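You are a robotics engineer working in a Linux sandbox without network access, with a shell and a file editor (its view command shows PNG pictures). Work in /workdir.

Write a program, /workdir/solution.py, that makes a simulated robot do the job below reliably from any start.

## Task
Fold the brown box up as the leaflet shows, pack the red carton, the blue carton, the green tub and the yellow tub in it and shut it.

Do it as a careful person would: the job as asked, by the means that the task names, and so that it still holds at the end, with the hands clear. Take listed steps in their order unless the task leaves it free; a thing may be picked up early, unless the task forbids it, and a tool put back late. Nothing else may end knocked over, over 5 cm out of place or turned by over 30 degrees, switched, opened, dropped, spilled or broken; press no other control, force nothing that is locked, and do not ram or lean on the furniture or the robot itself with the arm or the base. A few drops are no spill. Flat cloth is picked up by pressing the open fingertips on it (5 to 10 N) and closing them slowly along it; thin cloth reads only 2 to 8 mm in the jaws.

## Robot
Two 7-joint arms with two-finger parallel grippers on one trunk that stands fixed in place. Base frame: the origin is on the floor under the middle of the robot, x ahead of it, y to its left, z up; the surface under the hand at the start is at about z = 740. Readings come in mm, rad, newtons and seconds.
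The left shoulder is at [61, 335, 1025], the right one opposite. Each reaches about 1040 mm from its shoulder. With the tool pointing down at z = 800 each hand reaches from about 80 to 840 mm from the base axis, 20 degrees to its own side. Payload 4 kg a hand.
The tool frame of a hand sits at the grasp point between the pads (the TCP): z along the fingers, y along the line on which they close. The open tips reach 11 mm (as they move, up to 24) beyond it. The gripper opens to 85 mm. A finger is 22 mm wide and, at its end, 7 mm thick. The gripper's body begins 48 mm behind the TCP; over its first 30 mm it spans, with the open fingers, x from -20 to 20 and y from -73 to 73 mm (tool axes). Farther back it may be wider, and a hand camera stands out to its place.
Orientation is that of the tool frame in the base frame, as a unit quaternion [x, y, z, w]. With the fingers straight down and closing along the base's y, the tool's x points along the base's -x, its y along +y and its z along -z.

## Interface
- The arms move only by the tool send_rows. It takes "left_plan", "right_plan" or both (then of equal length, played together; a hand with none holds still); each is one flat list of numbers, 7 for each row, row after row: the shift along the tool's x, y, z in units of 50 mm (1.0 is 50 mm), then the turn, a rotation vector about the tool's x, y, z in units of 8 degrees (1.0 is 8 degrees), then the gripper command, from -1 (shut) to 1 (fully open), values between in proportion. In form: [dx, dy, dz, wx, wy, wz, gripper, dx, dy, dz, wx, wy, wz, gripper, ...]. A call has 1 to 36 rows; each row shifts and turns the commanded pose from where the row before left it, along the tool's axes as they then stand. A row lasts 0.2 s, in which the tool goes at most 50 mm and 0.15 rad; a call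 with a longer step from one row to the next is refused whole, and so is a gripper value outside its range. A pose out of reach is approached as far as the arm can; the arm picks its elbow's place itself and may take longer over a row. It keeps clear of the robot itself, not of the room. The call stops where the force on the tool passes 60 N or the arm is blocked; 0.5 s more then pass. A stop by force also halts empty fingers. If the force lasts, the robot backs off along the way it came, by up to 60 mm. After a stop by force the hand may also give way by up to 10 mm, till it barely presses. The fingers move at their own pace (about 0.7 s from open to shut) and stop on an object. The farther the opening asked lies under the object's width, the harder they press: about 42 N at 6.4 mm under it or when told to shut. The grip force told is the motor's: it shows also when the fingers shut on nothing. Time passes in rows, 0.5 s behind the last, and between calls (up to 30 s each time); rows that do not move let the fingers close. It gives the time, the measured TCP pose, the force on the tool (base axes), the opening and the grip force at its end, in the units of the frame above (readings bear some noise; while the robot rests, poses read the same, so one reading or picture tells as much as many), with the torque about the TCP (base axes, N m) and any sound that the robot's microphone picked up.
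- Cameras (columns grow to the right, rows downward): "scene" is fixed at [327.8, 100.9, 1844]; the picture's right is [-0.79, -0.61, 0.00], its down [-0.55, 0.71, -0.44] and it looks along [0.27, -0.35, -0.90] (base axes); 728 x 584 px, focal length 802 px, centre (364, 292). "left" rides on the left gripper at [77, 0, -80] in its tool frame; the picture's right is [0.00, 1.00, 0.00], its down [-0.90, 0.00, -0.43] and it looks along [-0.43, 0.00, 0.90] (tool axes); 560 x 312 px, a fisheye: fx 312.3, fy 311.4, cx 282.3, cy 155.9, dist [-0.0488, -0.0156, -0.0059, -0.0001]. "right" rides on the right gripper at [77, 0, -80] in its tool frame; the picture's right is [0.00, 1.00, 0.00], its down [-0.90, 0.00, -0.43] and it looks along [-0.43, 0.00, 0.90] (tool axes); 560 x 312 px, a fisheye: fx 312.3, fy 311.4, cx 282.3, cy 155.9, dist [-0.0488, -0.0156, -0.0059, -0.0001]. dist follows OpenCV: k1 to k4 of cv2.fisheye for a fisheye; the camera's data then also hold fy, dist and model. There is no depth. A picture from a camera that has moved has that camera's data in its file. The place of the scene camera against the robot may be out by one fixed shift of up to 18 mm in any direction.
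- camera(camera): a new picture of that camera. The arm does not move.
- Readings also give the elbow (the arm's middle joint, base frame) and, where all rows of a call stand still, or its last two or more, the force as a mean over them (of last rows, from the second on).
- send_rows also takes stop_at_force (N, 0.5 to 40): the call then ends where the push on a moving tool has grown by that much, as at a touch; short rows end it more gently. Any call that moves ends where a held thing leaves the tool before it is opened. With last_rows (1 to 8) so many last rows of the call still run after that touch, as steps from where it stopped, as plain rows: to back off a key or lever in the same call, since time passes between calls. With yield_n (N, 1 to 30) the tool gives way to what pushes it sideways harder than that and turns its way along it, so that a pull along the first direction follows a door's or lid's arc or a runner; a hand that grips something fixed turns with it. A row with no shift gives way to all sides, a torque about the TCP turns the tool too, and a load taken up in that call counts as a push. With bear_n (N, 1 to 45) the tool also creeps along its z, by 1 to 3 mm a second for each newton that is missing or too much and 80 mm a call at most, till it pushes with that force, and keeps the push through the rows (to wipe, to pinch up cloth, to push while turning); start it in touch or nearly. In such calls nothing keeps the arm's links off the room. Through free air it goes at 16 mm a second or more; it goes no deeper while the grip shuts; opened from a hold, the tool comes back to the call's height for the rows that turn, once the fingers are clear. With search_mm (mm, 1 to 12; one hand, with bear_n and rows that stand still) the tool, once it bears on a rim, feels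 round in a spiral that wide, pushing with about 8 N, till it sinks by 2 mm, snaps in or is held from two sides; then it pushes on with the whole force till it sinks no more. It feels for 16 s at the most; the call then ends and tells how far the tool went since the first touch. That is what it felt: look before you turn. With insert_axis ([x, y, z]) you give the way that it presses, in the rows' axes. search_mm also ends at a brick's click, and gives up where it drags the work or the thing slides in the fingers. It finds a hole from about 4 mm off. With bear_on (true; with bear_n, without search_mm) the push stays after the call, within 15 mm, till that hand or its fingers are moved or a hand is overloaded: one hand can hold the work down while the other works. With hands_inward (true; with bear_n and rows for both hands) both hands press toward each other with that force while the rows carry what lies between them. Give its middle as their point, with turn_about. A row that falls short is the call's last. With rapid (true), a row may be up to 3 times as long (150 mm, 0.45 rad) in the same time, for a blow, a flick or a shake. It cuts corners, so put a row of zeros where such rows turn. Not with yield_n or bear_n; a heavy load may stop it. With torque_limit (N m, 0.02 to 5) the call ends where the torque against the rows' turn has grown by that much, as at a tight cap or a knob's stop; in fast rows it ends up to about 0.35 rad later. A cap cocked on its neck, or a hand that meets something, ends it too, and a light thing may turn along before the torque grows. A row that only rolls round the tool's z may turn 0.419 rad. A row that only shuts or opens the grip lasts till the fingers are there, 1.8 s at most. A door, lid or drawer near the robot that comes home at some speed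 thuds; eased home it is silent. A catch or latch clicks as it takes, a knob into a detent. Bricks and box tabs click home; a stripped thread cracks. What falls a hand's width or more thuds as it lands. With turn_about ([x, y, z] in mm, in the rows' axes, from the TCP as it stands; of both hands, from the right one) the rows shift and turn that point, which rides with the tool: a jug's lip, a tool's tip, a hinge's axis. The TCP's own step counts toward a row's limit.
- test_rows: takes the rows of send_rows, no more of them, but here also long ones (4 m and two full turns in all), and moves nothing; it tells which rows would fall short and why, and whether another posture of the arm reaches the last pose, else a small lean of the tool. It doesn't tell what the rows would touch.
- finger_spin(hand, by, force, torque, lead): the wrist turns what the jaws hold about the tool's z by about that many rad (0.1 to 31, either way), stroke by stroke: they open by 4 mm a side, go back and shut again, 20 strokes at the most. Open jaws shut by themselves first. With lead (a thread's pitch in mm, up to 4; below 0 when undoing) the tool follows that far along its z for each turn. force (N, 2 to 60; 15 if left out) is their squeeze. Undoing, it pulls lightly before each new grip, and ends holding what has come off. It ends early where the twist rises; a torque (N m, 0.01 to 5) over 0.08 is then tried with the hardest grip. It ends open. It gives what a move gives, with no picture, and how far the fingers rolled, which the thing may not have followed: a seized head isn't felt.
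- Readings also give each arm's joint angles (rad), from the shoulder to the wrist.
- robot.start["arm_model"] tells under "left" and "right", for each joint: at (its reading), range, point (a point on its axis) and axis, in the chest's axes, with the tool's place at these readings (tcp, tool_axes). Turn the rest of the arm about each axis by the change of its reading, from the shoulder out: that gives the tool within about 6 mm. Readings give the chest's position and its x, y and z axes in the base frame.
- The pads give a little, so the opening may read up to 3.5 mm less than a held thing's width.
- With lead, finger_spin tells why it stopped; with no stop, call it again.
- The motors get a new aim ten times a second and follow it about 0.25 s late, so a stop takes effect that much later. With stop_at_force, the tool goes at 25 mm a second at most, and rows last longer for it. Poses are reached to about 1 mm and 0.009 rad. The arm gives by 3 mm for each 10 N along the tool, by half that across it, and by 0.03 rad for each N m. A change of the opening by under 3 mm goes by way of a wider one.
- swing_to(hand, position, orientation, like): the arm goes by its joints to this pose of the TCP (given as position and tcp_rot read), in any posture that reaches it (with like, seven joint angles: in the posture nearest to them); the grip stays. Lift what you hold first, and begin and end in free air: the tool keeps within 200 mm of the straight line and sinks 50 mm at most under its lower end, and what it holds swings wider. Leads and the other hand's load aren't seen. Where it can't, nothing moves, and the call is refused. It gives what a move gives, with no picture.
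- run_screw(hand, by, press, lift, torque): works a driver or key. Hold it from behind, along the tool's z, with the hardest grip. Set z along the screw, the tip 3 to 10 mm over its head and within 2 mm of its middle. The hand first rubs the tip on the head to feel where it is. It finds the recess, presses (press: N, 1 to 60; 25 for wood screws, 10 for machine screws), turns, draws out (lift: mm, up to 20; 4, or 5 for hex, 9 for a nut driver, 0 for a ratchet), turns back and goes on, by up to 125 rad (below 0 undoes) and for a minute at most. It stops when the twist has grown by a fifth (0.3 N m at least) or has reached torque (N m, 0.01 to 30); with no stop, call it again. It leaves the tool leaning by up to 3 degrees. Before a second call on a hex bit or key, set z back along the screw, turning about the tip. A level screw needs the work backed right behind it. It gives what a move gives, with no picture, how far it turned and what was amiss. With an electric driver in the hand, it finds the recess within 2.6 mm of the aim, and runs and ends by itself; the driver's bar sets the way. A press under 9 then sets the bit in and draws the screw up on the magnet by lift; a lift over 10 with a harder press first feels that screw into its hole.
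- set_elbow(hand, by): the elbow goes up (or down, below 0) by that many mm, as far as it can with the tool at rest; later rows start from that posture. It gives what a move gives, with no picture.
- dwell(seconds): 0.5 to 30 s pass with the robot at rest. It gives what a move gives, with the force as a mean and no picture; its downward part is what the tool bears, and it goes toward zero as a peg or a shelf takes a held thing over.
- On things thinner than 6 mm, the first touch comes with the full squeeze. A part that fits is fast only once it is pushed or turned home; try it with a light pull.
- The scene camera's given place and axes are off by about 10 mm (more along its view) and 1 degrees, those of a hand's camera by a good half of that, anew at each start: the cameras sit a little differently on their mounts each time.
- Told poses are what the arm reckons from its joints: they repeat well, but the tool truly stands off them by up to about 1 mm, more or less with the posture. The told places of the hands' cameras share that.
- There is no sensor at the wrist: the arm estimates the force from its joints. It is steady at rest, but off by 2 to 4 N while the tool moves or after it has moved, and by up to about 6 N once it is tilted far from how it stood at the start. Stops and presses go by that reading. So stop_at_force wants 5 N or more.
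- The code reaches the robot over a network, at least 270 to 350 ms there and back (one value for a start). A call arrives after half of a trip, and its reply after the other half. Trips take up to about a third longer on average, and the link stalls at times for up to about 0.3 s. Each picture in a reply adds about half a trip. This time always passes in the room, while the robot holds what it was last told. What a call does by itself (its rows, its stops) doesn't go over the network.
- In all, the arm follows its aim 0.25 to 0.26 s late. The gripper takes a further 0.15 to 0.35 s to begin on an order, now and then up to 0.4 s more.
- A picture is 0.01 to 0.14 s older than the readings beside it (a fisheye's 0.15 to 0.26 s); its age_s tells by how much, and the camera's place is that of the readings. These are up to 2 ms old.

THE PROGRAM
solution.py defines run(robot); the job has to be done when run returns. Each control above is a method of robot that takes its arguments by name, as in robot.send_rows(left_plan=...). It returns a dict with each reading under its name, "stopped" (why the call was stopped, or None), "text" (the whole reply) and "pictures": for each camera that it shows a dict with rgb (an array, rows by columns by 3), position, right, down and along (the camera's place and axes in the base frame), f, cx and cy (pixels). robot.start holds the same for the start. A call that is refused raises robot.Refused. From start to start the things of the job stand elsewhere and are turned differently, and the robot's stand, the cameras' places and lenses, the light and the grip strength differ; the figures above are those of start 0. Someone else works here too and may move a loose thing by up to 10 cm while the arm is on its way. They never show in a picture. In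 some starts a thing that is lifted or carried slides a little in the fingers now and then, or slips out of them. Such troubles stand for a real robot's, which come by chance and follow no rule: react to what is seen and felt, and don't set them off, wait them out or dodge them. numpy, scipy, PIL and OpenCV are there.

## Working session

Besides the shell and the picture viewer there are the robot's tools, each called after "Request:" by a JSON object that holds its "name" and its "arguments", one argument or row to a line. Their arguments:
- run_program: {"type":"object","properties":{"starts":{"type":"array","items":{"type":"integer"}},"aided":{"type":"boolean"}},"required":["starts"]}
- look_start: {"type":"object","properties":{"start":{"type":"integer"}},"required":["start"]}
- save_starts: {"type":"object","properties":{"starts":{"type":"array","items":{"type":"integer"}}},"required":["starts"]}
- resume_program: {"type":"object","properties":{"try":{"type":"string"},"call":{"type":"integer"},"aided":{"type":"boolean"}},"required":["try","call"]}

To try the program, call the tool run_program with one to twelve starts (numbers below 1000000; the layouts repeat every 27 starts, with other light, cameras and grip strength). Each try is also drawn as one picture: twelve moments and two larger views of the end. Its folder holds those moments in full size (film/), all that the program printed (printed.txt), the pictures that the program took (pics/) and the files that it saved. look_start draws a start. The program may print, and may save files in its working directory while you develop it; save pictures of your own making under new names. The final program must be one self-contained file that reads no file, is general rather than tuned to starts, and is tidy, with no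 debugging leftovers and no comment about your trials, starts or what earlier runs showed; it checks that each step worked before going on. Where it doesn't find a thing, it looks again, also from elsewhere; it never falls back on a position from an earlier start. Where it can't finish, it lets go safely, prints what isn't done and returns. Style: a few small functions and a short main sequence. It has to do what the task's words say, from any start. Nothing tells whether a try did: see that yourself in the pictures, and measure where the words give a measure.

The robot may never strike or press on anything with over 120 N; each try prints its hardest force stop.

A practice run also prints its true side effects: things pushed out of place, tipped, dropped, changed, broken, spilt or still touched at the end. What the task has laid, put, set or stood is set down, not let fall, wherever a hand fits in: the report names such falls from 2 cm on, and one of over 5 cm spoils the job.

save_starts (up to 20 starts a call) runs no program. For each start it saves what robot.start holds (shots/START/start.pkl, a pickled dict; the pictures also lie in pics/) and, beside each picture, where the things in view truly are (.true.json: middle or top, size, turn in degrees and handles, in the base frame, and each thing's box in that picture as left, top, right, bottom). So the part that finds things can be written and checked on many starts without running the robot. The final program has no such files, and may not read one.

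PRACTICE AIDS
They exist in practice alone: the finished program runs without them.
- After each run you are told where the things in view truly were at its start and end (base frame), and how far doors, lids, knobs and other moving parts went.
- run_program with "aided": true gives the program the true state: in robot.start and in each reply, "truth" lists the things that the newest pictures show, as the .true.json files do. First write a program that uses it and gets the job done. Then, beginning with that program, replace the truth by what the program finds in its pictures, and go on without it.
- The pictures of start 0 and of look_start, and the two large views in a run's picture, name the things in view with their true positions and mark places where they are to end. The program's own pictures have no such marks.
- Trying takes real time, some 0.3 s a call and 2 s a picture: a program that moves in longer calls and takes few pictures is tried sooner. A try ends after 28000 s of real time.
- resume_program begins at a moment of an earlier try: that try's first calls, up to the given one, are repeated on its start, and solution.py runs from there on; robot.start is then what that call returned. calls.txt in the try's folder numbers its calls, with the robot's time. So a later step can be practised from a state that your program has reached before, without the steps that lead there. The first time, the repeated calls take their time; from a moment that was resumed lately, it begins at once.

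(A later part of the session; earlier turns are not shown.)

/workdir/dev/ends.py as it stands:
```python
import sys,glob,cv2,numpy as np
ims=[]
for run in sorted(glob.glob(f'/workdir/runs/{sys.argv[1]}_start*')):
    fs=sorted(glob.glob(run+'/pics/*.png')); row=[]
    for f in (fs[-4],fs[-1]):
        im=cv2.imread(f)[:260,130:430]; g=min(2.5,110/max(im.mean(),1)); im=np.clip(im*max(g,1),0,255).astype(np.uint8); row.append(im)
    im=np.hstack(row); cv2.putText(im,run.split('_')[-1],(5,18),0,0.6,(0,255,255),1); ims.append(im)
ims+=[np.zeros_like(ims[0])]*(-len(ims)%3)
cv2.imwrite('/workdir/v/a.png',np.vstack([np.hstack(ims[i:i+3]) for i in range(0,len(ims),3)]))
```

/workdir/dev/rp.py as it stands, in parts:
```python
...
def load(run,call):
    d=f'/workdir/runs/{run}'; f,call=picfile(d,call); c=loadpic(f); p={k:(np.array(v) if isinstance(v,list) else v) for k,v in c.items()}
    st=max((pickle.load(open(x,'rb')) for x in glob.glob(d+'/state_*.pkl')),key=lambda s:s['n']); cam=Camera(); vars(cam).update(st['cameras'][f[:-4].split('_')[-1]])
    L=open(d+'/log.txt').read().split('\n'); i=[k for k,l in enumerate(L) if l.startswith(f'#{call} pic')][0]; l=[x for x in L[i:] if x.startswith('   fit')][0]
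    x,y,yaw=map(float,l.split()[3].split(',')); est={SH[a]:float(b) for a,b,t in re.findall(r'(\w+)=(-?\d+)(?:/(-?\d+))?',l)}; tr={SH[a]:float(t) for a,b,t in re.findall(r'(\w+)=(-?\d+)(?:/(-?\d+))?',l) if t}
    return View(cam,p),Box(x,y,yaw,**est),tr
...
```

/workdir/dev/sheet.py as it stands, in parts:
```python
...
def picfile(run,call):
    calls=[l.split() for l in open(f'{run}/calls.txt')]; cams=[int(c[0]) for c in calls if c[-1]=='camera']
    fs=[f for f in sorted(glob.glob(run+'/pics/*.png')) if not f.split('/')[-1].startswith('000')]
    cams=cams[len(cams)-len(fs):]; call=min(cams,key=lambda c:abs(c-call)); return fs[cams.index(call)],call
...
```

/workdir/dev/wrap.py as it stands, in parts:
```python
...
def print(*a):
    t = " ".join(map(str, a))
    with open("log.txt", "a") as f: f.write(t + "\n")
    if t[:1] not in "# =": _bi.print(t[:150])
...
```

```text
truly, parts that move: brown box right front ear turns from 90 (shut) to 0 (open) degrees: -0 at the start, -78.9 to 152.3 on the way, 89.6 at the end; brown box inner wall turns from 90 (shut) to 0 (open) degrees: 0 at the start, 0 to 109.5 on the way, 88.3 at the end; brown box right side turns from 90 (shut) to 0 (open) degrees: 0 at the start, 0 to 161.5 on the way, 90.5 at the end; brown box wall top turns from 90 (shut) to 0 (open) degrees: -0 at the start, -0 to 98.2 on the way, 90.8 at the end; brown box front wall turns from 90 (shut) to 0 (open) degrees: -0 at the start, -0 to 90.6 on the way, 89.3 at the end; brown box left front ear turns from 90 (shut) to 0 (open) degrees: -0 at the start, -78.9 to 152.7 on the way, 89.6 at the end; brown box left side turns from 90 (shut) to 0 (open) degrees: 0 at the start, -0.1 to 161.4 on the way, 89.9 at the end; brown box right back ear turns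 from 90 (shut) to 0 (open) degrees: 0 at the start, -78.9 to 155 on the way, 89.4 at the end
pack blue carton: the blue carton is not square in the fingers
The box is folded, packed and shut.

start 223: the program ran to its end; ended at 791 s after 315 calls; force stops 0; side effects: none; picture: runs/074_start223/film.png
truly, at the start (base frame, mm): brown box middle [475.0, -253.0, 741.0], turned -70.0 degrees; red carton middle [609.0, 52.0, 756.0], turned -59.0 degrees; brown box inside top [476.0, -252.0, 743.0], turned -70.0 degrees; blue carton middle [408.0, 12.0, 756.0], turned 131.0 degrees; green tub middle [485.0, -487.0, 756.0], turned -94.0 degrees; yellow tub middle [708.0, -405.0, 756.0], turned 173.0 degrees; brown box left side middle [435.0, -140.0, 741.0], turned to 0.0 degrees (shut 90.0, open 0.0); brown box left front ear middle [334.0, -176.0, 741.0], turned to -0.0 degrees (shut 90.0, open 0.0); brown box left back ear middle [532.0, -106.0, 741.0], turned to 0.0 degrees (shut 90.0, open 0.0); brown box right front ear middle [414.0, -401.0, 741.0], turned to -0.0 degrees (shut 90.0, open 0.0); brown box left lid wing middle [632.0, -81.0, 741.0], turned to 0.0 degrees (shut 90.0, open 0.0); brown box right side middle [514.0, -365.0, 741.0], turned to 0.0 degrees (shut 90.0, open 0.0); brown box front wall middle [376.0, -288.0, 741.0], turned to -0.0 degrees (shut 90.0, open 0.0); brown box back wall middle [573.0, -218.0, 741.0], turned to -0.0 degrees (shut 90.0, open 0.0); brown box wall top middle [352.0, -296.0, 741.0], turned to -0.0 degrees (shut 90.0, open 0.0); brown box inner wall middle [328.0, -305.0, 741.0], turned to 0.0 degrees (shut 90.0, open 0.0)
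truly, at the end (base frame, mm): brown box middle [455.0, -153.0, 741.0], turned -91.0 degrees; red carton middle [487.0, -112.0, 759.0], turned -90.0 degrees; brown box inside top [457.0, -153.0, 743.0], turned -91.0 degrees; ball knob middle [615.0, 392.0, 754.0], turned -90.0 degrees; brown box right side middle [454.0, -249.0, 764.0], turned to 90.5 degrees (shut 90.0, open 0.0); brown box right lid wing middle [459.0, -243.0, 768.0], turned to 94.8 degrees (shut 90.0, open 0.0); pivot pin middle [607.0, 462.0, 749.0], turned -90.0 degrees; brown box right back ear middle [533.0, -224.0, 764.0], turned to 89.4 degrees (shut 90.0, open 0.0); brown box left side middle [456.0, -56.0, 764.0], turned to 90.5 degrees (shut 90.0, open 0.0); brown box left lid wing middle [461.0, -62.0, 768.0], turned to 95.0 degrees (shut 90.0, open 0.0); brown box left back ear middle [535.0, -83.0, 764.0], turned to 89.4 degrees (shut 90.0, open 0.0); brown box lid middle [463.0, -153.0, 785.0], turned to 93.7 degrees (shut 90.0, open 0.0); brown box wall top middle [377.0, -152.0, 786.0], turned to 91.0 degrees (shut 90.0, open 0.0); red lever middle [675.0, 517.0, 756.0], turned -93.0 degrees; brown box back wall middle [538.0, -153.0, 764.0], turned to 87.3 degrees (shut 90.0, open 0.0); brown box lid flap middle [385.0, -152.0, 766.0], turned to 85.9 degrees (shut 90.0, open 0.0)
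truly, parts that move: brown box left side turns from 90 (shut) to 0 (open) degrees: 0 at the start, -0.1 to 161.4 on the way, 90.5 at the end; brown box left front ear turns from 90 (shut) to 0 (open) degrees: -0 at the start, -78.9 to 150.6 on the way, 89.6 at the end; brown box left back ear turns from 90 (shut) to 0 (open) degrees: 0 at the start, -78.9 to 153.7 on the way, 89.4 at the end; brown box right front ear turns from 90 (shut) to 0 (open) degrees: -0 at the start, -78.9 to 155.2 on the way, 89.6 at the end; brown box left lid wing turns from 90 (shut) to 0 (open) degrees: 0 at the start, 0 to 95.4 on the way, 95 at the end; brown box right side turns from 90 (shut) to 0 (open) degrees: 0 at the start, 0 to 161.6 on the way, 90.5 at the end; brown box front wall turns from 90 (shut) to 0 (open) degrees: -0 at the start, -0 to 90.6 on the way, 89.4 at the end; brown box back wall turns from 90 (shut) to 0 (open) degrees: -0 at the start, -0.2 to 90.5 on the way, 87.3 at the end
pack blue carton: the blue carton is not square in the fingers
The box is folded, packed and shut.

start 225: the program ran to its end; ended at 804 s after 316 calls; force stops 0; side effects: none; picture: runs/074_start225/film.png
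truly, at the start (base frame, mm): brown box middle [624.0, -247.0, 741.0], turned -79.0 degrees; red carton middle [480.0, -65.0, 756.0], turned 87.0 degrees; brown box inside top [625.0, -246.0, 743.0], turned -79.0 degrees; blue carton middle [716.0, 10.0, 756.0], turned 46.0 degrees; green tub middle [516.0, -622.0, 756.0], turned -166.0 degrees; yellow tub middle [825.0, -511.0, 756.0], turned -6.0 degrees; brown box left front ear middle [497.0, -150.0, 741.0], turned to -0.0 degrees (shut 90.0, open 0.0); brown box right front ear middle [541.0, -383.0, 741.0], turned to -0.0 degrees (shut 90.0, open 0.0); brown box left side middle [601.0, -130.0, 741.0], turned to 0.0 degrees (shut 90.0, open 0.0); brown box inner wall middle [471.0, -276.0, 741.0], turned to 0.0 degrees (shut 90.0, open 0.0); brown box wall top middle [496.0, -271.0, 741.0], turned to -0.0 degrees (shut 90.0, open 0.0); brown box front wall middle [521.0, -266.0, 741.0], turned to -0.0 degrees (shut 90.0, open 0.0); brown box right side middle [646.0, -364.0, 741.0], turned to 0.0 degrees (shut 90.0, open 0.0); brown box left back ear middle [703.0, -111.0, 741.0], turned to 0.0 degrees (shut 90.0, open 0.0)
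truly, at the end (base frame, mm): brown box middle [517.0, -161.0, 741.0], turned -90.0 degrees; red carton middle [550.0, -121.0, 759.0], turned 91.0 degrees; brown box inside top [519.0, -161.0, 743.0], turned -90.0 degrees; brown box right side middle [518.0, -258.0, 764.0], turned to 90.0 degrees (shut 90.0, open 0.0); brown box right lid wing middle [522.0, -252.0, 768.0], turned to 94.5 degrees (shut 90.0, open 0.0); ball knob middle [715.0, 342.0, 754.0], turned -90.0 degrees; pivot pin middle [707.0, 412.0, 749.0], turned -90.0 degrees; brown box right back ear middle [596.0, -232.0, 764.0], turned to 89.4 degrees (shut 90.0, open 0.0); brown box left side middle [516.0, -65.0, 764.0], turned to 90.5 degrees (shut 90.0, open 0.0); brown box left lid wing middle [521.0, -70.0, 768.0], turned to 94.7 degrees (shut 90.0, open 0.0); brown box wall top middle [439.0, -161.0, 786.0], turned to 91.0 degrees (shut 90.0, open 0.0); brown box lid middle [524.0, -161.0, 785.0], turned to 93.7 degrees (shut 90.0, open 0.0); brown box lid flap middle [447.0, -161.0, 766.0], turned to 85.9 degrees (shut 90.0, open 0.0); brown box inner wall middle [442.0, -161.0, 764.0], turned to 88.1 degrees (shut 90.0, open 0.0); brown box front wall middle [435.0, -162.0, 764.0], turned to 89.3 degrees (shut 90.0, open 0.0); brown box left back ear middle [595.0, -90.0, 764.0], turned to 89.4 degrees (shut 90.0, open 0.0)
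truly, parts that move: brown box left front ear turns from 90 (shut) to 0 (open) degrees: -0 at the start, -78.9 to 152.8 on the way, 89.6 at the end; brown box right front ear turns from 90 (shut) to 0 (open) degrees: -0 at the start, -78.9 to 151.3 on the way, 89.6 at the end; brown box left side turns from 90 (shut) to 0 (open) degrees: 0 at the start, 0 to 161.4 on the way, 90.5 at the end; brown box inner wall turns from 90 (shut) to 0 (open) degrees: 0 at the start, 0 to 109.1 on the way, 88.1 at the end; brown box wall top turns from 90 (shut) to 0 (open) degrees: -0 at the start, -0 to 98.2 on the way, 91 at the end; brown box front wall turns from 90 (shut) to 0 (open) degrees: -0 at the start, -0 to 90.6 on the way, 89.3 at the end; brown box right side turns from 90 (shut) to 0 (open) degrees: 0 at the start, 0 to 161.5 on the way, 90 at the end; brown box left back ear turns from 90 (shut) to 0 (open) degrees: 0 at the start, -78.9 to 157.4 on the way, 89.4 at the end
pack blue carton: a pose was out of reach
The box is folded, packed and shut.

start 227: the program ran to its end; ended at 785 s after 319 calls; force stops 0; side effects: none; picture: runs/074_start227/film.png
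truly, at the start (base frame, mm): brown box middle [415.0, -217.0, 741.0], turned -85.0 degrees; red carton middle [365.0, 39.0, 756.0], turned -15.0 degrees; brown box inside top [417.0, -216.0, 743.0], turned -85.0 degrees; blue carton middle [744.0, 16.0, 756.0], turned -144.0 degrees; green tub middle [468.0, -450.0, 756.0], turned 11.0 degrees; yellow tub middle [729.0, -376.0, 756.0], turned 9.0 degrees; brown box left back ear middle [508.0, -89.0, 741.0], turned to 0.0 degrees (shut 90.0, open 0.0); brown box left side middle [405.0, -98.0, 741.0], turned to 0.0 degrees (shut 90.0, open 0.0); brown box right side middle [426.0, -335.0, 741.0], turned to 0.0 degrees (shut 90.0, open 0.0); brown box left lid wing middle [611.0, -90.0, 741.0], turned to 0.0 degrees (shut 90.0, open 0.0); brown box right back ear middle [529.0, -326.0, 741.0], turned to 0.0 degrees (shut 90.0, open 0.0); brown box left front ear middle [299.0, -107.0, 741.0], turned to -0.0 degrees (shut 90.0, open 0.0); brown box right front ear middle [319.0, -344.0, 741.0], turned to -0.0 degrees (shut 90.0, open 0.0); brown box back wall middle [519.0, -208.0, 741.0], turned to -0.0 degrees (shut 90.0, open 0.0); brown box right lid wing middle [630.0, -308.0, 741.0], turned to 0.0 degrees (shut 90.0, open 0.0); brown box lid middle [618.0, -199.0, 741.0], turned to 0.0 degrees (shut 90.0, open 0.0)
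truly, at the end (base frame, mm): brown box middle [454.0, -157.0, 741.0], turned -89.0 degrees; brown box inside top [456.0, -157.0, 743.0], turned -89.0 degrees; blue carton middle [486.0, -196.0, 759.0], turned 91.0 degrees; ball knob middle [615.0, 392.0, 754.0], turned -90.0 degrees; brown box right side middle [456.0, -253.0, 764.0], turned to 90.5 degrees (shut 90.0, open 0.0); brown box right lid wing middle [460.0, -247.0, 768.0], turned to 94.7 degrees (shut 90.0, open 0.0); pivot pin middle [607.0, 462.0, 749.0], turned -90.0 degrees; brown box right back ear middle [534.0, -226.0, 764.0], turned to 89.4 degrees (shut 90.0, open 0.0); brown box left side middle [452.0, -60.0, 764.0], turned to 90.3 degrees (shut 90.0, open 0.0); brown box left lid wing middle [456.0, -66.0, 768.0], turned to 94.7 degrees (shut 90.0, open 0.0); brown box left back ear middle [531.0, -84.0, 764.0], turned to 89.4 degrees (shut 90.0, open 0.0); brown box lid middle [461.0, -157.0, 785.0], turned to 93.8 degrees (shut 90.0, open 0.0); brown box wall top middle [375.0, -159.0, 786.0], turned to 91.7 degrees (shut 90.0, open 0.0); red lever middle [675.0, 517.0, 756.0], turned -93.0 degrees; brown box back wall middle [537.0, -155.0, 764.0], turned to 87.3 degrees (shut 90.0, open 0.0); brown box lid flap middle [384.0, -158.0, 765.0], turned to 85.8 degrees (shut 90.0, open 0.0)
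truly, parts that move: brown box left back ear turns from 90 (shut) to 0 (open) degrees: 0 at the start, -78.9 to 151.1 on the way, 89.4 at the end; brown box left side turns from 90 (shut) to 0 (open) degrees: 0 at the start, 0 to 161.5 on the way, 90.3 at the end; brown box right side turns from 90 (shut) to 0 (open) degrees: 0 at the start, 0 to 161.5 on the way, 90.5 at the end; brown box left lid wing turns from 90 (shut) to 0 (open) degrees: 0 at the start, 0 to 95.2 on the way, 94.7 at the end; brown box right back ear turns from 90 (shut) to 0 (open) degrees: 0 at the start, -78.9 to 157 on the way, 89.4 at the end; brown box left front ear turns from 90 (shut) to 0 (open) degrees: -0 at the start, -78.8 to 152 on the way, 89.6 at the end; brown box right front ear turns from 90 (shut) to 0 (open) degrees: -0 at the start, -78.9 to 153.7 on the way, 89.6 at the end; brown box back wall turns from 90 (shut) to 0 (open) degrees: -0 at the start, -0.2 to 90.6 on the way, 87.3 at the end
pack red carton: the red carton is not square in the fingers
The box is folded, packed and shut.

start 229: the program ran to its end; ended at 751 s after 299 calls; force stops 0; side effects: none; picture: runs/074_start229/film.png
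truly, at the start (base frame, mm): brown box middle [621.0, -264.0, 741.0], turned -93.0 degrees; red carton middle [691.0, -34.0, 756.0], turned 167.0 degrees; brown box inside top [622.0, -264.0, 743.0], turned -93.0 degrees; blue carton middle [588.0, -19.0, 756.0], turned 18.0 degrees; green tub middle [559.0, -490.0, 756.0], turned 29.0 degrees; yellow tub middle [650.0, -481.0, 756.0], turned -139.0 degrees; pivot pin middle [707.0, 462.0, 749.0], turned -90.0 degrees; brown box right front ear middle [508.0, -377.0, 741.0], turned to -0.0 degrees (shut 90.0, open 0.0); ball knob middle [715.0, 392.0, 754.0], turned -90.0 degrees; brown box right side middle [615.0, -383.0, 741.0], turned to 0.0 degrees (shut 90.0, open 0.0); red lever middle [775.0, 517.0, 756.0], turned -93.0 degrees; brown box right back ear middle [718.0, -388.0, 741.0], turned to 0.0 degrees (shut 90.0, open 0.0); brown box front wall middle [517.0, -259.0, 741.0], turned to -0.0 degrees (shut 90.0, open 0.0); brown box wall top middle [491.0, -257.0, 741.0], turned to -0.0 degrees (shut 90.0, open 0.0); brown box inner wall middle [465.0, -256.0, 741.0], turned to 0.0 degrees (shut 90.0, open 0.0); steel ram middle [870.0, 548.0, 792.0], turned -90.0 degrees
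truly, at the end (base frame, mm): brown box middle [517.0, -162.0, 741.0], turned -91.0 degrees; red carton middle [547.0, -124.0, 759.0], turned 89.0 degrees; brown box inside top [519.0, -162.0, 743.0], turned -91.0 degrees; green tub middle [486.0, -119.0, 759.0], turned 59.0 degrees; brown box right side middle [516.0, -258.0, 764.0], turned to 90.4 degrees (shut 90.0, open 0.0); brown box right lid wing middle [520.0, -252.0, 768.0], turned to 94.2 degrees (shut 90.0, open 0.0); brown box right back ear middle [595.0, -234.0, 764.0], turned to 89.4 degrees (shut 90.0, open 0.0); brown box left side middle [519.0, -65.0, 764.0], turned to 90.4 degrees (shut 90.0, open 0.0); brown box left lid wing middle [524.0, -71.0, 768.0], turned to 94.2 degrees (shut 90.0, open 0.0); brown box lid middle [525.0, -162.0, 786.0], turned to 93.4 degrees (shut 90.0, open 0.0); brown box wall top middle [439.0, -160.0, 786.0], turned to 91.7 degrees (shut 90.0, open 0.0); brown box lid flap middle [447.0, -160.0, 766.0], turned to 86.1 degrees (shut 90.0, open 0.0); brown box inner wall middle [443.0, -160.0, 764.0], turned to 87.4 degrees (shut 90.0, open 0.0); brown box front wall middle [436.0, -160.0, 764.0], turned to 89.4 degrees (shut 90.0, open 0.0); brown box left back ear middle [597.0, -92.0, 764.0], turned to 89.4 degrees (shut 90.0, open 0.0); brown box back wall middle [600.0, -163.0, 764.0], turned to 87.3 degrees (shut 90.0, open 0.0)
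truly, parts that move: brown box right front ear turns from 90 (shut) to 0 (open) degrees: -0 at the start, -78.9 to 152.3 on the way, 89.6 at the end; brown box right side turns from 90 (shut) to 0 (open) degrees: 0 at the start, 0 to 161.5 on the way, 90.4 at the end; brown box right back ear turns from 90 (shut) to 0 (open) degrees: 0 at the start, -78.9 to 155.7 on the way, 89.4 at the end; brown box front wall turns from 90 (shut) to 0 (open) degrees: -0 at the start, -0 to 90.6 on the way, 89.4 at the end; brown box wall top turns from 90 (shut) to 0 (open) degrees: -0 at the start, -0 to 98.1 on the way, 91.7 at the end; brown box inner wall turns from 90 (shut) to 0 (open) degrees: 0 at the start, 0 to 107.3 on the way, 87.4 at the end; brown box back wall turns from 90 (shut) to 0 (open) degrees: -0 at the start, -0.2 to 90.5 on the way, 87.3 at the end; brown box left side turns from 90 (shut) to 0 (open) degrees: 0 at the start, 0 to 161.3 on the way, 90.4 at the end
The box is folded, packed and shut.

start 231: the program ran to its end; ended at 758 s after 297 calls; force stops 0; side effects: none; picture: runs/074_start231/film.png
truly, at the start (base frame, mm): brown box middle [493.0, -344.0, 741.0], turned -81.0 degrees; red carton middle [457.0, -83.0, 756.0], turned -152.0 degrees; brown box inside top [494.0, -344.0, 743.0], turned -81.0 degrees; blue carton middle [619.0, -113.0, 756.0], turned 154.0 degrees; green tub middle [693.0, -529.0, 756.0], turned 107.0 degrees; yellow tub middle [449.0, -702.0, 756.0], turned 174.0 degrees; brown box right side middle [511.0, -462.0, 741.0], turned to 0.0 degrees (shut 90.0, open 0.0); brown box right front ear middle [405.0, -478.0, 741.0], turned to -0.0 degrees (shut 90.0, open 0.0); brown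 box right back ear middle [613.0, -446.0, 741.0], turned to 0.0 degrees (shut 90.0, open 0.0); brown box front wall middle [389.0, -360.0, 741.0], turned to -0.0 degrees (shut 90.0, open 0.0); brown box wall top middle [364.0, -364.0, 741.0], turned to -0.0 degrees (shut 90.0, open 0.0); brown box back wall middle [596.0, -328.0, 741.0], turned to -0.0 degrees (shut 90.0, open 0.0); brown box right lid wing middle [713.0, -420.0, 741.0], turned to 0.0 degrees (shut 90.0, open 0.0); brown box inner wall middle [339.0, -368.0, 741.0], turned to 0.0 degrees (shut 90.0, open 0.0); brown box left front ear middle [369.0, -243.0, 741.0], turned to -0.0 degrees (shut 90.0, open 0.0); brown box left side middle [474.0, -226.0, 741.0], turned to 0.0 degrees (shut 90.0, open 0.0)
truly, at the end (base frame, mm): brown box middle [455.0, -158.0, 741.0], turned -90.0 degrees; brown box inside top [456.0, -158.0, 743.0], turned -90.0 degrees; yellow tub middle [426.0, -200.0, 759.0], turned -130.0 degrees; ball knob middle [615.0, 292.0, 754.0], turned -90.0 degrees; pivot pin middle [607.0, 362.0, 749.0], turned -90.0 degrees; brown box right side middle [455.0, -254.0, 764.0], turned to 89.8 degrees (shut 90.0, open 0.0); brown box right lid wing middle [460.0, -248.0, 768.0], turned to 95.2 degrees (shut 90.0, open 0.0); brown box right back ear middle [534.0, -228.0, 764.0], turned to 89.4 degrees (shut 90.0, open 0.0); red lever middle [675.0, 417.0, 756.0], turned -93.0 degrees; brown box left side middle [454.0, -61.0, 764.0], turned to 89.8 degrees (shut 90.0, open 0.0); brown box left lid wing middle [459.0, -67.0, 768.0], turned to 94.6 degrees (shut 90.0, open 0.0); brown box lid middle [462.0, -158.0, 785.0], turned to 93.6 degrees (shut 90.0, open 0.0); brown box left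 back ear middle [533.0, -86.0, 764.0], turned to 89.4 degrees (shut 90.0, open 0.0); brown box wall top middle [376.0, -158.0, 786.0], turned to 92.0 degrees (shut 90.0, open 0.0); brown box back wall middle [537.0, -157.0, 764.0], turned to 87.3 degrees (shut 90.0, open 0.0); brown box lid flap middle [385.0, -158.0, 766.0], turned to 86.0 degrees (shut 90.0, open 0.0)
truly, parts that move: brown box right side turns from 90 (shut) to 0 (open) degrees: 0 at the start, -0.1 to 161.8 on the way, 89.8 at the end; brown box right front ear turns from 90 (shut) to 0 (open) degrees: -0 at the start, -78.8 to 149.2 on the way, 89.6 at the end; brown box right back ear turns from 90 (shut) to 0 (open) degrees: 0 at the start, -78.9 to 153.3 on the way, 89.4 at the end; brown box front wall turns from 90 (shut) to 0 (open) degrees: -0 at the start, -0 to 90 on the way, 89.4 at the end; brown box wall top turns from 90 (shut) to 0 (open) degrees: -0 at the start, -0 to 97 on the way, 92 at the end; brown box back wall turns from 90 (shut) to 0 (open) degrees: -0 at the start, -0.2 to 90.6 on the way, 87.3 at the end; brown box right lid wing turns from 90 (shut) to 0 (open) degrees: 0 at the start, 0 to 95.8 on the way, 95.2 at the end; brown box inner wall turns from 90 (shut) to 0 (open) degrees: 0 at the start, 0 to 100.1 on the way, 87.1 at the end
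The box is folded, packed and shut.

start 233: the program ran to its end; ended at 765 s after 299 calls; force stops 0; side effects: none; picture: runs/074_start233/film.png
truly, at the start (base frame, mm): brown box middle [506.0, -251.0, 741.0], turned -121.0 degrees; red carton middle [773.0, -38.0, 756.0], turned 175.0 degrees; brown box inside top [507.0, -252.0, 743.0], turned -121.0 degrees; blue carton middle [570.0, 55.0, 756.0], turned 169.0 degrees; green tub middle [518.0, -554.0, 756.0], turned 49.0 degrees; yellow tub middle [394.0, -547.0, 756.0], turned -140.0 degrees; pivot pin middle [657.0, 462.0, 749.0], turned -90.0 degrees; ball knob middle [665.0, 392.0, 754.0], turned -90.0 degrees; red lever middle [725.0, 517.0, 756.0], turned -93.0 degrees; brown box right back ear middle [532.0, -407.0, 741.0], turned to 0.0 degrees (shut 90.0, open 0.0); brown box right side middle [444.0, -353.0, 741.0], turned to 0.0 degrees (shut 90.0, open 0.0); brown box right lid wing middle [625.0, -452.0, 741.0], turned to 0.0 degrees (shut 90.0, open 0.0); steel ram middle [820.0, 548.0, 792.0], turned -90.0 degrees; finger guard middle [820.0, 496.0, 774.0], turned -90.0 degrees; brown box back wall middle [595.0, -305.0, 741.0], turned to -0.0 degrees (shut 90.0, open 0.0); wooden holder middle [820.0, 522.0, 755.0], turned -90.0 degrees
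truly, at the end (base frame, mm): brown box middle [457.0, -147.0, 741.0], turned -90.0 degrees; brown box inside top [459.0, -147.0, 743.0], turned -90.0 degrees; blue carton middle [489.0, -188.0, 759.0], turned 90.0 degrees; brown box right side middle [457.0, -243.0, 764.0], turned to 90.5 degrees (shut 90.0, open 0.0); brown box right lid wing middle [461.0, -237.0, 768.0], turned to 94.5 degrees (shut 90.0, open 0.0); brown box right back ear middle [535.0, -218.0, 764.0], turned to 89.4 degrees (shut 90.0, open 0.0); brown box left side middle [457.0, -50.0, 764.0], turned to 90.3 degrees (shut 90.0, open 0.0); brown box left lid wing middle [461.0, -56.0, 768.0], turned to 94.4 degrees (shut 90.0, open 0.0); brown box left back ear middle [535.0, -76.0, 764.0], turned to 89.4 degrees (shut 90.0, open 0.0); brown box lid middle [464.0, -147.0, 785.0], turned to 93.6 degrees (shut 90.0, open 0.0); brown box wall top middle [378.0, -147.0, 786.0], turned to 93.5 degrees (shut 90.0, open 0.0); brown box back wall middle [540.0, -147.0, 764.0], turned to 87.3 degrees (shut 90.0, open 0.0); brown box lid flap middle [387.0, -147.0, 766.0], turned to 85.9 degrees (shut 90.0, open 0.0); brown box inner wall middle [382.0, -147.0, 764.0], turned to 85.5 degrees (shut 90.0, open 0.0); brown box front wall middle [375.0, -147.0, 764.0], turned to 89.4 degrees (shut 90.0, open 0.0)
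truly, parts that move: brown box right back ear turns from 90 (shut) to 0 (open) degrees: 0 at the start, -78.9 to 157.2 on the way, 89.4 at the end; brown box right side turns from 90 (shut) to 0 (open) degrees: 0 at the start, 0 to 161.6 on the way, 90.5 at the end; brown box right lid wing turns from 90 (shut) to 0 (open) degrees: 0 at the start, 0 to 95 on the way, 94.5 at the end; brown box back wall turns from 90 (shut) to 0 (open) degrees: -0 at the start, -0.2 to 90.5 on the way, 87.3 at the end; brown box right front ear turns from 90 (shut) to 0 (open) degrees: -0 at the start, -78.9 to 152.4 on the way, 89.6 at the end; brown box lid turns from 90 (shut) to 0 (open) degrees: 0 at the start, -0.3 to 93.6 on the way, 93.6 at the end; brown box lid flap turns from 90 (shut) to 0 (open) degrees: 0 at the start, 0 to 112.6 on the way, 85.9 at the end; brown box front wall turns from 90 (shut) to 0 (open) degrees: -0 at the start, -0 to 90.6 on the way, 89.4 at the end
The box is folded, packed and shut.

start 235: the program ran to its end; ended at 757 s after 292 calls; force stops 0; side effects: none; picture: runs/074_start235/film.png
truly, at the start (base frame, mm): brown box middle [590.0, -212.0, 741.0], turned -82.0 degrees; red carton middle [449.0, 13.0, 756.0], turned 102.0 degrees; brown box inside top [592.0, -212.0, 743.0], turned -82.0 degrees; blue carton middle [787.0, 8.0, 756.0], turned -130.0 degrees; green tub middle [701.0, -405.0, 756.0], turned 159.0 degrees; yellow tub middle [536.0, -457.0, 756.0], turned 18.0 degrees; brown box left front ear middle [468.0, -109.0, 741.0], turned to -0.0 degrees (shut 90.0, open 0.0); brown box right front ear middle [501.0, -344.0, 741.0], turned to -0.0 degrees (shut 90.0, open 0.0); brown box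 left side middle [574.0, -94.0, 741.0], turned to 0.0 degrees (shut 90.0, open 0.0); brown box inner wall middle [436.0, -233.0, 741.0], turned to 0.0 degrees (shut 90.0, open 0.0); brown box wall top middle [462.0, -230.0, 741.0], turned to -0.0 degrees (shut 90.0, open 0.0); brown box front wall middle [487.0, -226.0, 741.0], turned to -0.0 degrees (shut 90.0, open 0.0); brown box right side middle [607.0, -330.0, 741.0], turned to 0.0 degrees (shut 90.0, open 0.0); brown box left back ear middle [677.0, -80.0, 741.0], turned to 0.0 degrees (shut 90.0, open 0.0); brown box right back ear middle [710.0, -315.0, 741.0], turned to 0.0 degrees (shut 90.0, open 0.0)
truly, at the end (base frame, mm): brown box middle [507.0, -158.0, 741.0], turned -90.0 degrees; red carton middle [538.0, -118.0, 759.0], turned 90.0 degrees; brown box inside top [509.0, -158.0, 743.0], turned -90.0 degrees; yellow tub middle [478.0, -201.0, 759.0], turned 49.0 degrees; brown box right side middle [508.0, -255.0, 764.0], turned to 90.5 degrees (shut 90.0, open 0.0); brown box right lid wing middle [512.0, -249.0, 768.0], turned to 95.0 degrees (shut 90.0, open 0.0); brown box right back ear middle [586.0, -229.0, 764.0], turned to 89.4 degrees (shut 90.0, open 0.0); brown box left side middle [507.0, -62.0, 764.0], turned to 90.5 degrees (shut 90.0, open 0.0); brown box left lid wing middle [511.0, -68.0, 768.0], turned to 94.1 degrees (shut 90.0, open 0.0); brown box lid middle [514.0, -158.0, 785.0], turned to 93.6 degrees (shut 90.0, open 0.0); brown box wall top middle [429.0, -159.0, 786.0], turned to 91.6 degrees (shut 90.0, open 0.0); brown box lid flap middle [437.0, -159.0, 766.0], turned to 86.0 degrees (shut 90.0, open 0.0); brown box inner wall middle [433.0, -159.0, 764.0], turned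 to 87.5 degrees (shut 90.0, open 0.0); brown box left back ear middle [585.0, -87.0, 764.0], turned to 89.4 degrees (shut 90.0, open 0.0); brown box front wall middle [425.0, -159.0, 764.0], turned to 89.4 degrees (shut 90.0, open 0.0); brown box back wall middle [590.0, -158.0, 764.0], turned to 87.3 degrees (shut 90.0, open 0.0)
truly, parts that move: brown box left front ear turns from 90 (shut) to 0 (open) degrees: -0 at the start, -78.9 to 149.3 on the way, 89.6 at the end; brown box right front ear turns from 90 (shut) to 0 (open) degrees: -0 at the start, -78.9 to 150.7 on the way, 89.6 at the end; brown box left side turns from 90 (shut) to 0 (open) degrees: 0 at the start, 0 to 161.2 on the way, 90.5 at the end; brown box inner wall turns from 90 (shut) to 0 (open) degrees: 0 at the start, 0 to 100.7 on the way, 87.5 at the end; brown box wall top turns from 90 (shut) to 0 (open) degrees: -0 at the start, -0 to 98.2 on the way, 91.6 at the end; brown box front wall turns from 90 (shut) to 0 (open) degrees: -0 at the start, -0 to 90.6 on the way, 89.4 at the end; brown box right side turns from 90 (shut) to 0 (open) degrees: 0 at the start, 0 to 161.5 on the way, 90.5 at the end; brown box left back ear turns from 90 (shut) to 0 (open) degrees: 0 at the start, -78.9 to 154.3 on the way, 89.4 at the end
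The box is folded, packed and shut.

start 237: the program ran to its end; ended at 819 s after 317 calls; force stops 0; side effects: none; picture: runs/074_start237/film.png
truly, at the start (base frame, mm): brown box middle [613.0, -317.0, 741.0], turned 103.0 degrees; red carton middle [502.0, -106.0, 756.0], turned -129.0 degrees; brown box inside top [611.0, -317.0, 743.0], turned 103.0 degrees; blue carton middle [649.0, -25.0, 756.0], turned 81.0 degrees; green tub middle [474.0, -560.0, 756.0], turned 35.0 degrees; yellow tub middle [674.0, -612.0, 756.0], turned 178.0 degrees; brown box right lid wing middle [388.0, -255.0, 741.0], turned to 0.0 degrees (shut 90.0, open 0.0); brown box right back ear middle [485.0, -223.0, 741.0], turned to 0.0 degrees (shut 90.0, open 0.0); brown box left lid wing middle [436.0, -468.0, 741.0], turned to 0.0 degrees (shut 90.0, open 0.0); brown box right side middle [587.0, -200.0, 741.0], turned to 0.0 degrees (shut 90.0, open 0.0); brown box left back ear middle [538.0, -455.0, 741.0], turned to 0.0 degrees (shut 90.0, open 0.0); brown box lid middle [414.0, -361.0, 741.0], turned to 0.0 degrees (shut 90.0, open 0.0); brown box lid flap middle [322.0, -382.0, 741.0], turned to -0.0 degrees (shut 90.0, open 0.0); brown box back wall middle [511.0, -339.0, 741.0], turned to -0.0 degrees (shut 90.0, open 0.0); brown box right front ear middle [691.0, -177.0, 741.0], turned to -0.0 degrees (shut 90.0, open 0.0); brown box left side middle [639.0, -433.0, 741.0], turned to 0.0 degrees (shut 90.0, open 0.0)
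truly, at the end (base frame, mm): brown box middle [459.0, -146.0, 741.0], turned -94.0 degrees; brown box inside top [461.0, -146.0, 743.0], turned -94.0 degrees; brown box right side middle [452.0, -242.0, 764.0], turned to 90.4 degrees (shut 90.0, open 0.0); brown box right lid wing middle [457.0, -237.0, 768.0], turned to 94.4 degrees (shut 90.0, open 0.0); brown box right back ear middle [532.0, -223.0, 764.0], turned to 89.4 degrees (shut 90.0, open 0.0); brown box left side middle [466.0, -50.0, 764.0], turned to 90.3 degrees (shut 90.0, open 0.0); brown box left lid wing middle [470.0, -56.0, 768.0], turned to 94.5 degrees (shut 90.0, open 0.0); brown box left back ear middle [542.0, -81.0, 764.0], turned to 89.4 degrees (shut 90.0, open 0.0); brown box lid middle [466.0, -147.0, 785.0], turned to 93.9 degrees (shut 90.0, open 0.0); brown box back wall middle [541.0, -152.0, 764.0], turned to 87.3 degrees (shut 90.0, open 0.0); brown box wall top middle [381.0, -141.0, 786.0], turned to 93.3 degrees (shut 90.0, open 0.0); finger guard middle [820.0, 396.0, 774.0], turned -90.0 degrees; brown box lid flap middle [389.0, -141.0, 765.0], turned to 85.7 degrees (shut 90.0, open 0.0)
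truly, parts that move: brown box right lid wing turns from 90 (shut) to 0 (open) degrees: 0 at the start, 0 to 95 on the way, 94.4 at the end; brown box right back ear turns from 90 (shut) to 0 (open) degrees: 0 at the start, -78.9 to 157.5 on the way, 89.4 at the end; brown box left lid wing turns from 90 (shut) to 0 (open) degrees: 0 at the start, 0 to 95 on the way, 94.5 at the end; brown box right side turns from 90 (shut) to 0 (open) degrees: 0 at the start, -0.1 to 161.7 on the way, 90.4 at the end; brown box left back ear turns from 90 (shut) to 0 (open) degrees: 0 at the start, -78.9 to 154.1 on the way, 89.4 at the end; brown box lid turns from 90 (shut) to 0 (open) degrees: 0 at the start, -0.3 to 93.9 on the way, 93.9 at the end; brown box lid flap turns from 90 (shut) to 0 (open) degrees: -0 at the start, -0 to 110.3 on the way, 85.7 at the end; brown box back wall turns from 90 (shut) to 0 (open) degrees: -0 at the start, -0.2 to 90.6 on the way, 87.3 at the end
The box is folded, packed and shut.

start 239: the program ran to its end; ended at 791 s after 317 calls; force stops 0; side effects: none; picture: runs/074_start239/film.png
truly, at the start (base frame, mm): brown box middle [549.0, -313.0, 741.0], turned -96.0 degrees; red carton middle [455.0, -95.0, 756.0], turned -152.0 degrees; brown box inside top [550.0, -313.0, 743.0], turned -96.0 degrees; blue carton middle [609.0, -42.0, 756.0], turned -34.0 degrees; green tub middle [488.0, -570.0, 756.0], turned 129.0 degrees; yellow tub middle [628.0, -628.0, 756.0], turned 29.0 degrees; brown box right front ear middle [430.0, -419.0, 741.0], turned to -0.0 degrees (shut 90.0, open 0.0); brown box inner wall middle [394.0, -296.0, 741.0], turned to 0.0 degrees (shut 90.0, open 0.0); brown box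 wall top middle [419.0, -299.0, 741.0], turned to -0.0 degrees (shut 90.0, open 0.0); brown box right side middle [536.0, -431.0, 741.0], turned to 0.0 degrees (shut 90.0, open 0.0); brown box front wall middle [445.0, -301.0, 741.0], turned to -0.0 degrees (shut 90.0, open 0.0); brown box left front ear middle [455.0, -183.0, 741.0], turned to -0.0 degrees (shut 90.0, open 0.0); brown box right back ear middle [639.0, -442.0, 741.0], turned to 0.0 degrees (shut 90.0, open 0.0); brown box left side middle [561.0, -194.0, 741.0], turned to 0.0 degrees (shut 90.0, open 0.0); brown box back wall middle [652.0, -324.0, 741.0], turned to -0.0 degrees (shut 90.0, open 0.0)
truly, at the end (base frame, mm): brown box middle [455.0, -155.0, 741.0], turned -90.0 degrees; red carton middle [486.0, -117.0, 759.0], turned 90.0 degrees; brown box inside top [457.0, -155.0, 743.0], turned -90.0 degrees; blue carton middle [486.0, -196.0, 759.0], turned -91.0 degrees; green tub middle [425.0, -114.0, 759.0], turned 173.0 degrees; yellow tub middle [425.0, -201.0, 759.0], turned 74.0 degrees; ball knob middle [615.0, 292.0, 754.0], turned -90.0 degrees; pivot pin middle [607.0, 362.0, 749.0], turned -90.0 degrees; brown box right side middle [455.0, -252.0, 764.0], turned to 90.5 degrees (shut 90.0, open 0.0); brown box right lid wing middle [459.0, -246.0, 768.0], turned to 94.4 degrees (shut 90.0, open 0.0); red lever middle [675.0, 417.0, 756.0], turned -93.0 degrees; brown box right back ear middle [533.0, -226.0, 764.0], turned to 89.4 degrees (shut 90.0, open 0.0); brown box left side middle [455.0, -59.0, 764.0], turned to 90.5 degrees (shut 90.0, open 0.0); brown box left lid wing middle [459.0, -65.0, 768.0], turned to 94.5 degrees (shut 90.0, open 0.0); brown box left back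 ear middle [533.0, -84.0, 764.0], turned to 89.4 degrees (shut 90.0, open 0.0); brown box lid middle [462.0, -155.0, 785.0], turned to 93.8 degrees (shut 90.0, open 0.0)
truly, parts that move: brown box right front ear turns from 90 (shut) to 0 (open) degrees: -0 at the start, -78.9 to 153.5 on the way, 89.6 at the end; brown box inner wall turns from 90 (shut) to 0 (open) degrees: 0 at the start, 0 to 108.7 on the way, 85.7 at the end; brown box wall top turns from 90 (shut) to 0 (open) degrees: -0 at the start, -0 to 98.2 on the way, 93.4 at the end; brown box right side turns from 90 (shut) to 0 (open) degrees: 0 at the start, 0 to 161.6 on the way, 90.5 at the end; brown box front wall turns from 90 (shut) to 0 (open) degrees: -0 at the start, -0 to 90.6 on the way, 89.4 at the end; brown box left front ear turns from 90 (shut) to 0 (open) degrees: -0 at the start, -78.9 to 153 on the way, 89.6 at the end; brown box right back ear turns from 90 (shut) to 0 (open) degrees: 0 at the start, -78.8 to 157.8 on the way, 89.4 at the end; brown box left side turns from 90 (shut) to 0 (open) degrees: 0 at the start, 0 to 161.4 on the way, 90.5 at the end
pack red carton: stopped in row 9 (right hand): the held thing left the tool; the commanded pose is now the measured one
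The box is folded, packed and shut.
```

```bash
cd /workdir; python3 dev/ends.py 074; awk '{printf "%s:%s:%s ", $1,$2,substr($4,1,4)}' runs/074_start225/calls.txt | cut -d' ' -f205-275
```

```text
205:528.4:send 206:536.5:send 207:542.0:send 208:544.3:send 209:546.5:send 210:548.7:send 211:551.3:send 212:551.7:came 213:553.6:send 214:553.9:came 215:557.2:send 216:557.6:came 217:561.2:send 218:562.5:send 219:564.6:send 220:566.4:send 221:571.4:send 222:575.3:send 223:579.1:send 224:581.0:send 225:581.3:came 226:582.8:send 227:583.2:came 228:586.6:send 229:587.0:came 230:592.0:send 231:592.4:came 232:597.2:send 233:597.5:came 234:598.7:send 235:599.1:came 236:600.3:send 237:600.7:came 238:602.8:send 239:603.2:came 240:604.9:send 241:605.2:came 242:607.0:send 243:608.9:send 244:622.1:swin 245:623.9:send 246:625.4:send 247:627.4:swin 248:629.2:send 249:631.9:send 250:632.2:came 251:634.3:send 252:634.6:came 253:638.7:send 254:639.0:came 255:641.2:send 256:642.4:send 257:644.3:send 258:646.0:send 259:651.9:send 260:655.9:send 261:659.3:send 262:661.1:send 263:661.5:came 264:663.0:send 265:663.4:came 266:667.4:send 267:667.8:came 268:669.5:send 269:670.8:send 270:672.6:send 271:674.4:send 272:679.6:send 273:683.5:send 274:686.3:send 275:689.7:send
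```

View /workdir/v/a.png

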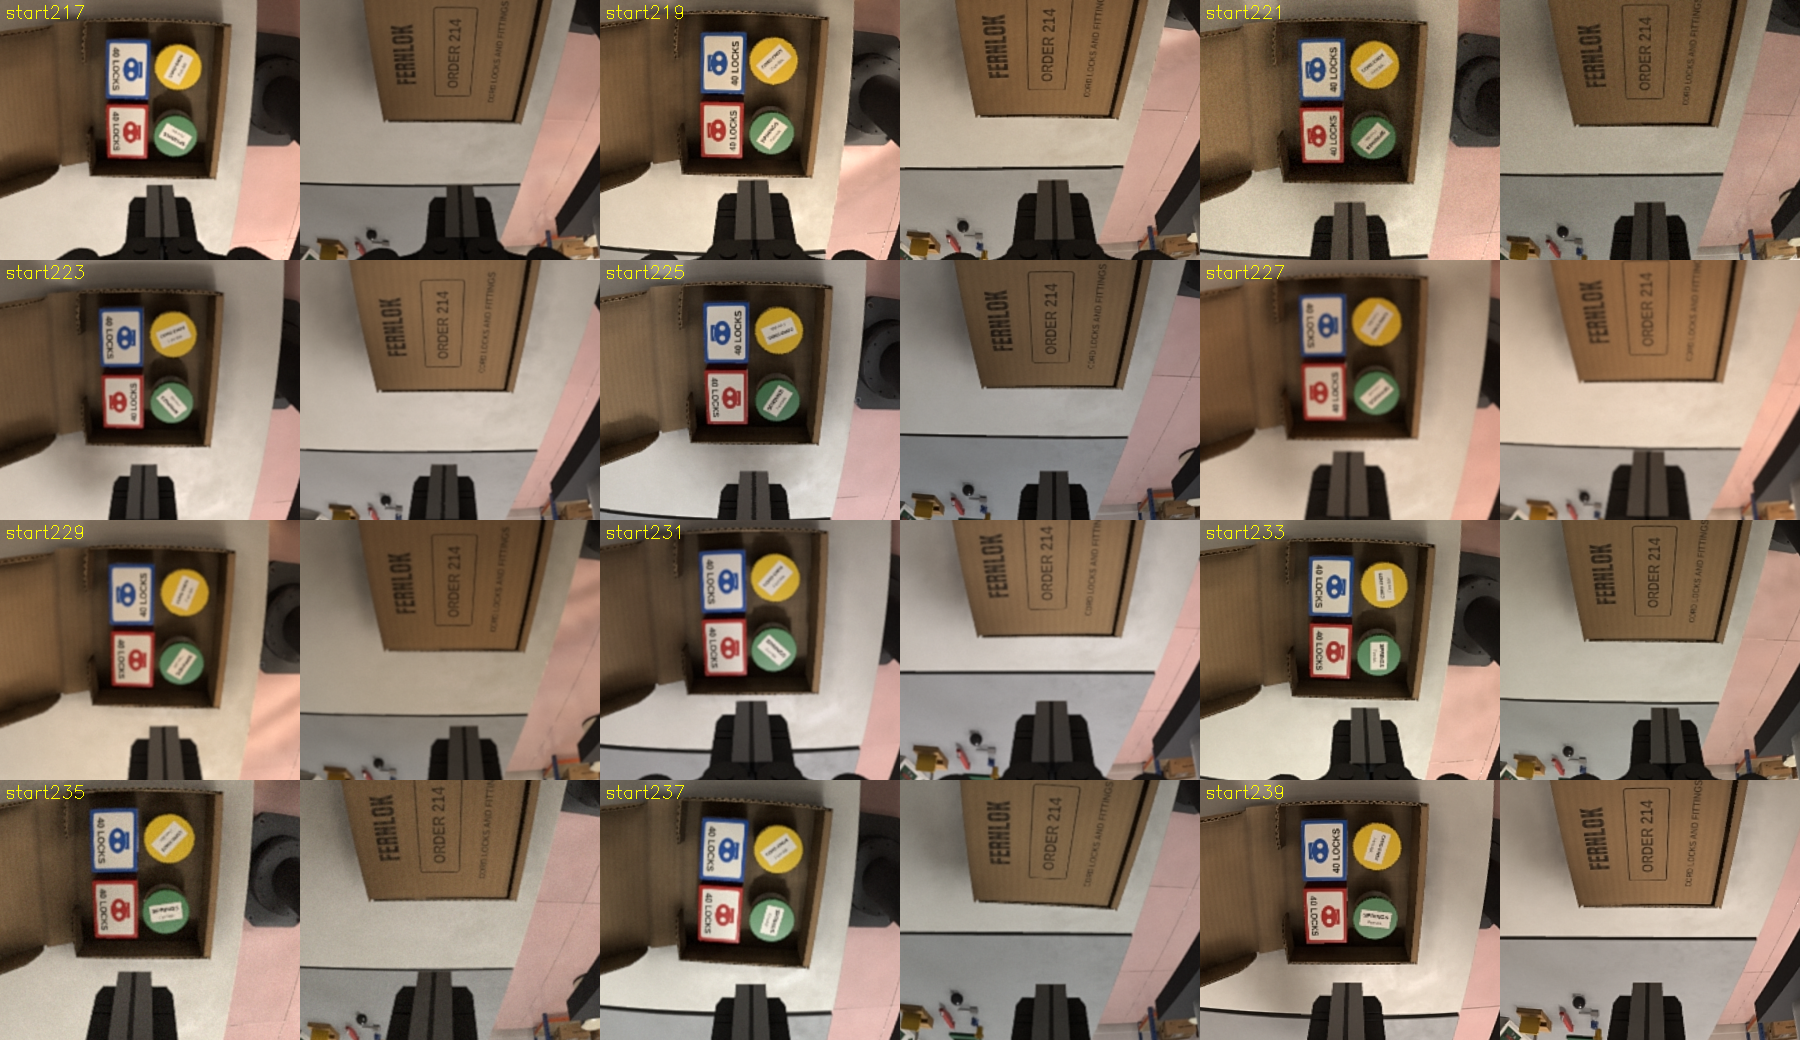

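```bash
cd /workdir; python3 dev/sheet.py 074_start225 227 229 231 239 241 254; python3 - <<'E'
import sys,json; sys.path.insert(0,'dev')
from sheet import picfile
import numpy as np
np.set_printoptions(precision=2,suppress=True)
for c in (216,227,229,231,233,235,237,239,241,254):
    f,_=picfile('/workdir/runs/074_start225',c); d=json.load(open(f.replace('.png','.json')))
    print(c,np.array(d['position']),np.array(d['down']),np.array(d['along']))
E
```

```text
216 [ 563.4 -470.4  976.6] [-0.87  0.23  0.43] [-0.42  0.11 -0.9 ]
227 [ 520.5 -257.6 1119.4] [-0.    0.9   0.43] [-0.    0.43 -0.9 ]
229 [ 682.4 -468.1  975. ] [-0.88  0.19  0.43] [-0.42  0.1  -0.9 ]
231 [ 325.1  367.5 1020. ] [ 0.27 -0.91  0.32] [ 0.19 -0.28 -0.94]
233 [ 420.8 -462.6 1144.6] [0.63 0.66 0.41] [ 0.34  0.24 -0.91]
235 [ 420.8 -462.4 1144.6] [0.63 0.66 0.41] [ 0.34  0.24 -0.91]
237 [ 421.9 -460.  1144.7] [0.62 0.67 0.41] [ 0.34  0.24 -0.91]
239 [ 438.7 -401.8 1150.9] [0.52 0.74 0.43] [ 0.32  0.3  -0.9 ]
241 [ 439.4 -402.2 1150.1] [0.51 0.74 0.43] [ 0.32  0.31 -0.9 ]
254 [ 685.4 -468.6  977.2] [-0.88  0.2   0.43] [-0.42  0.09 -0.9 ]
```

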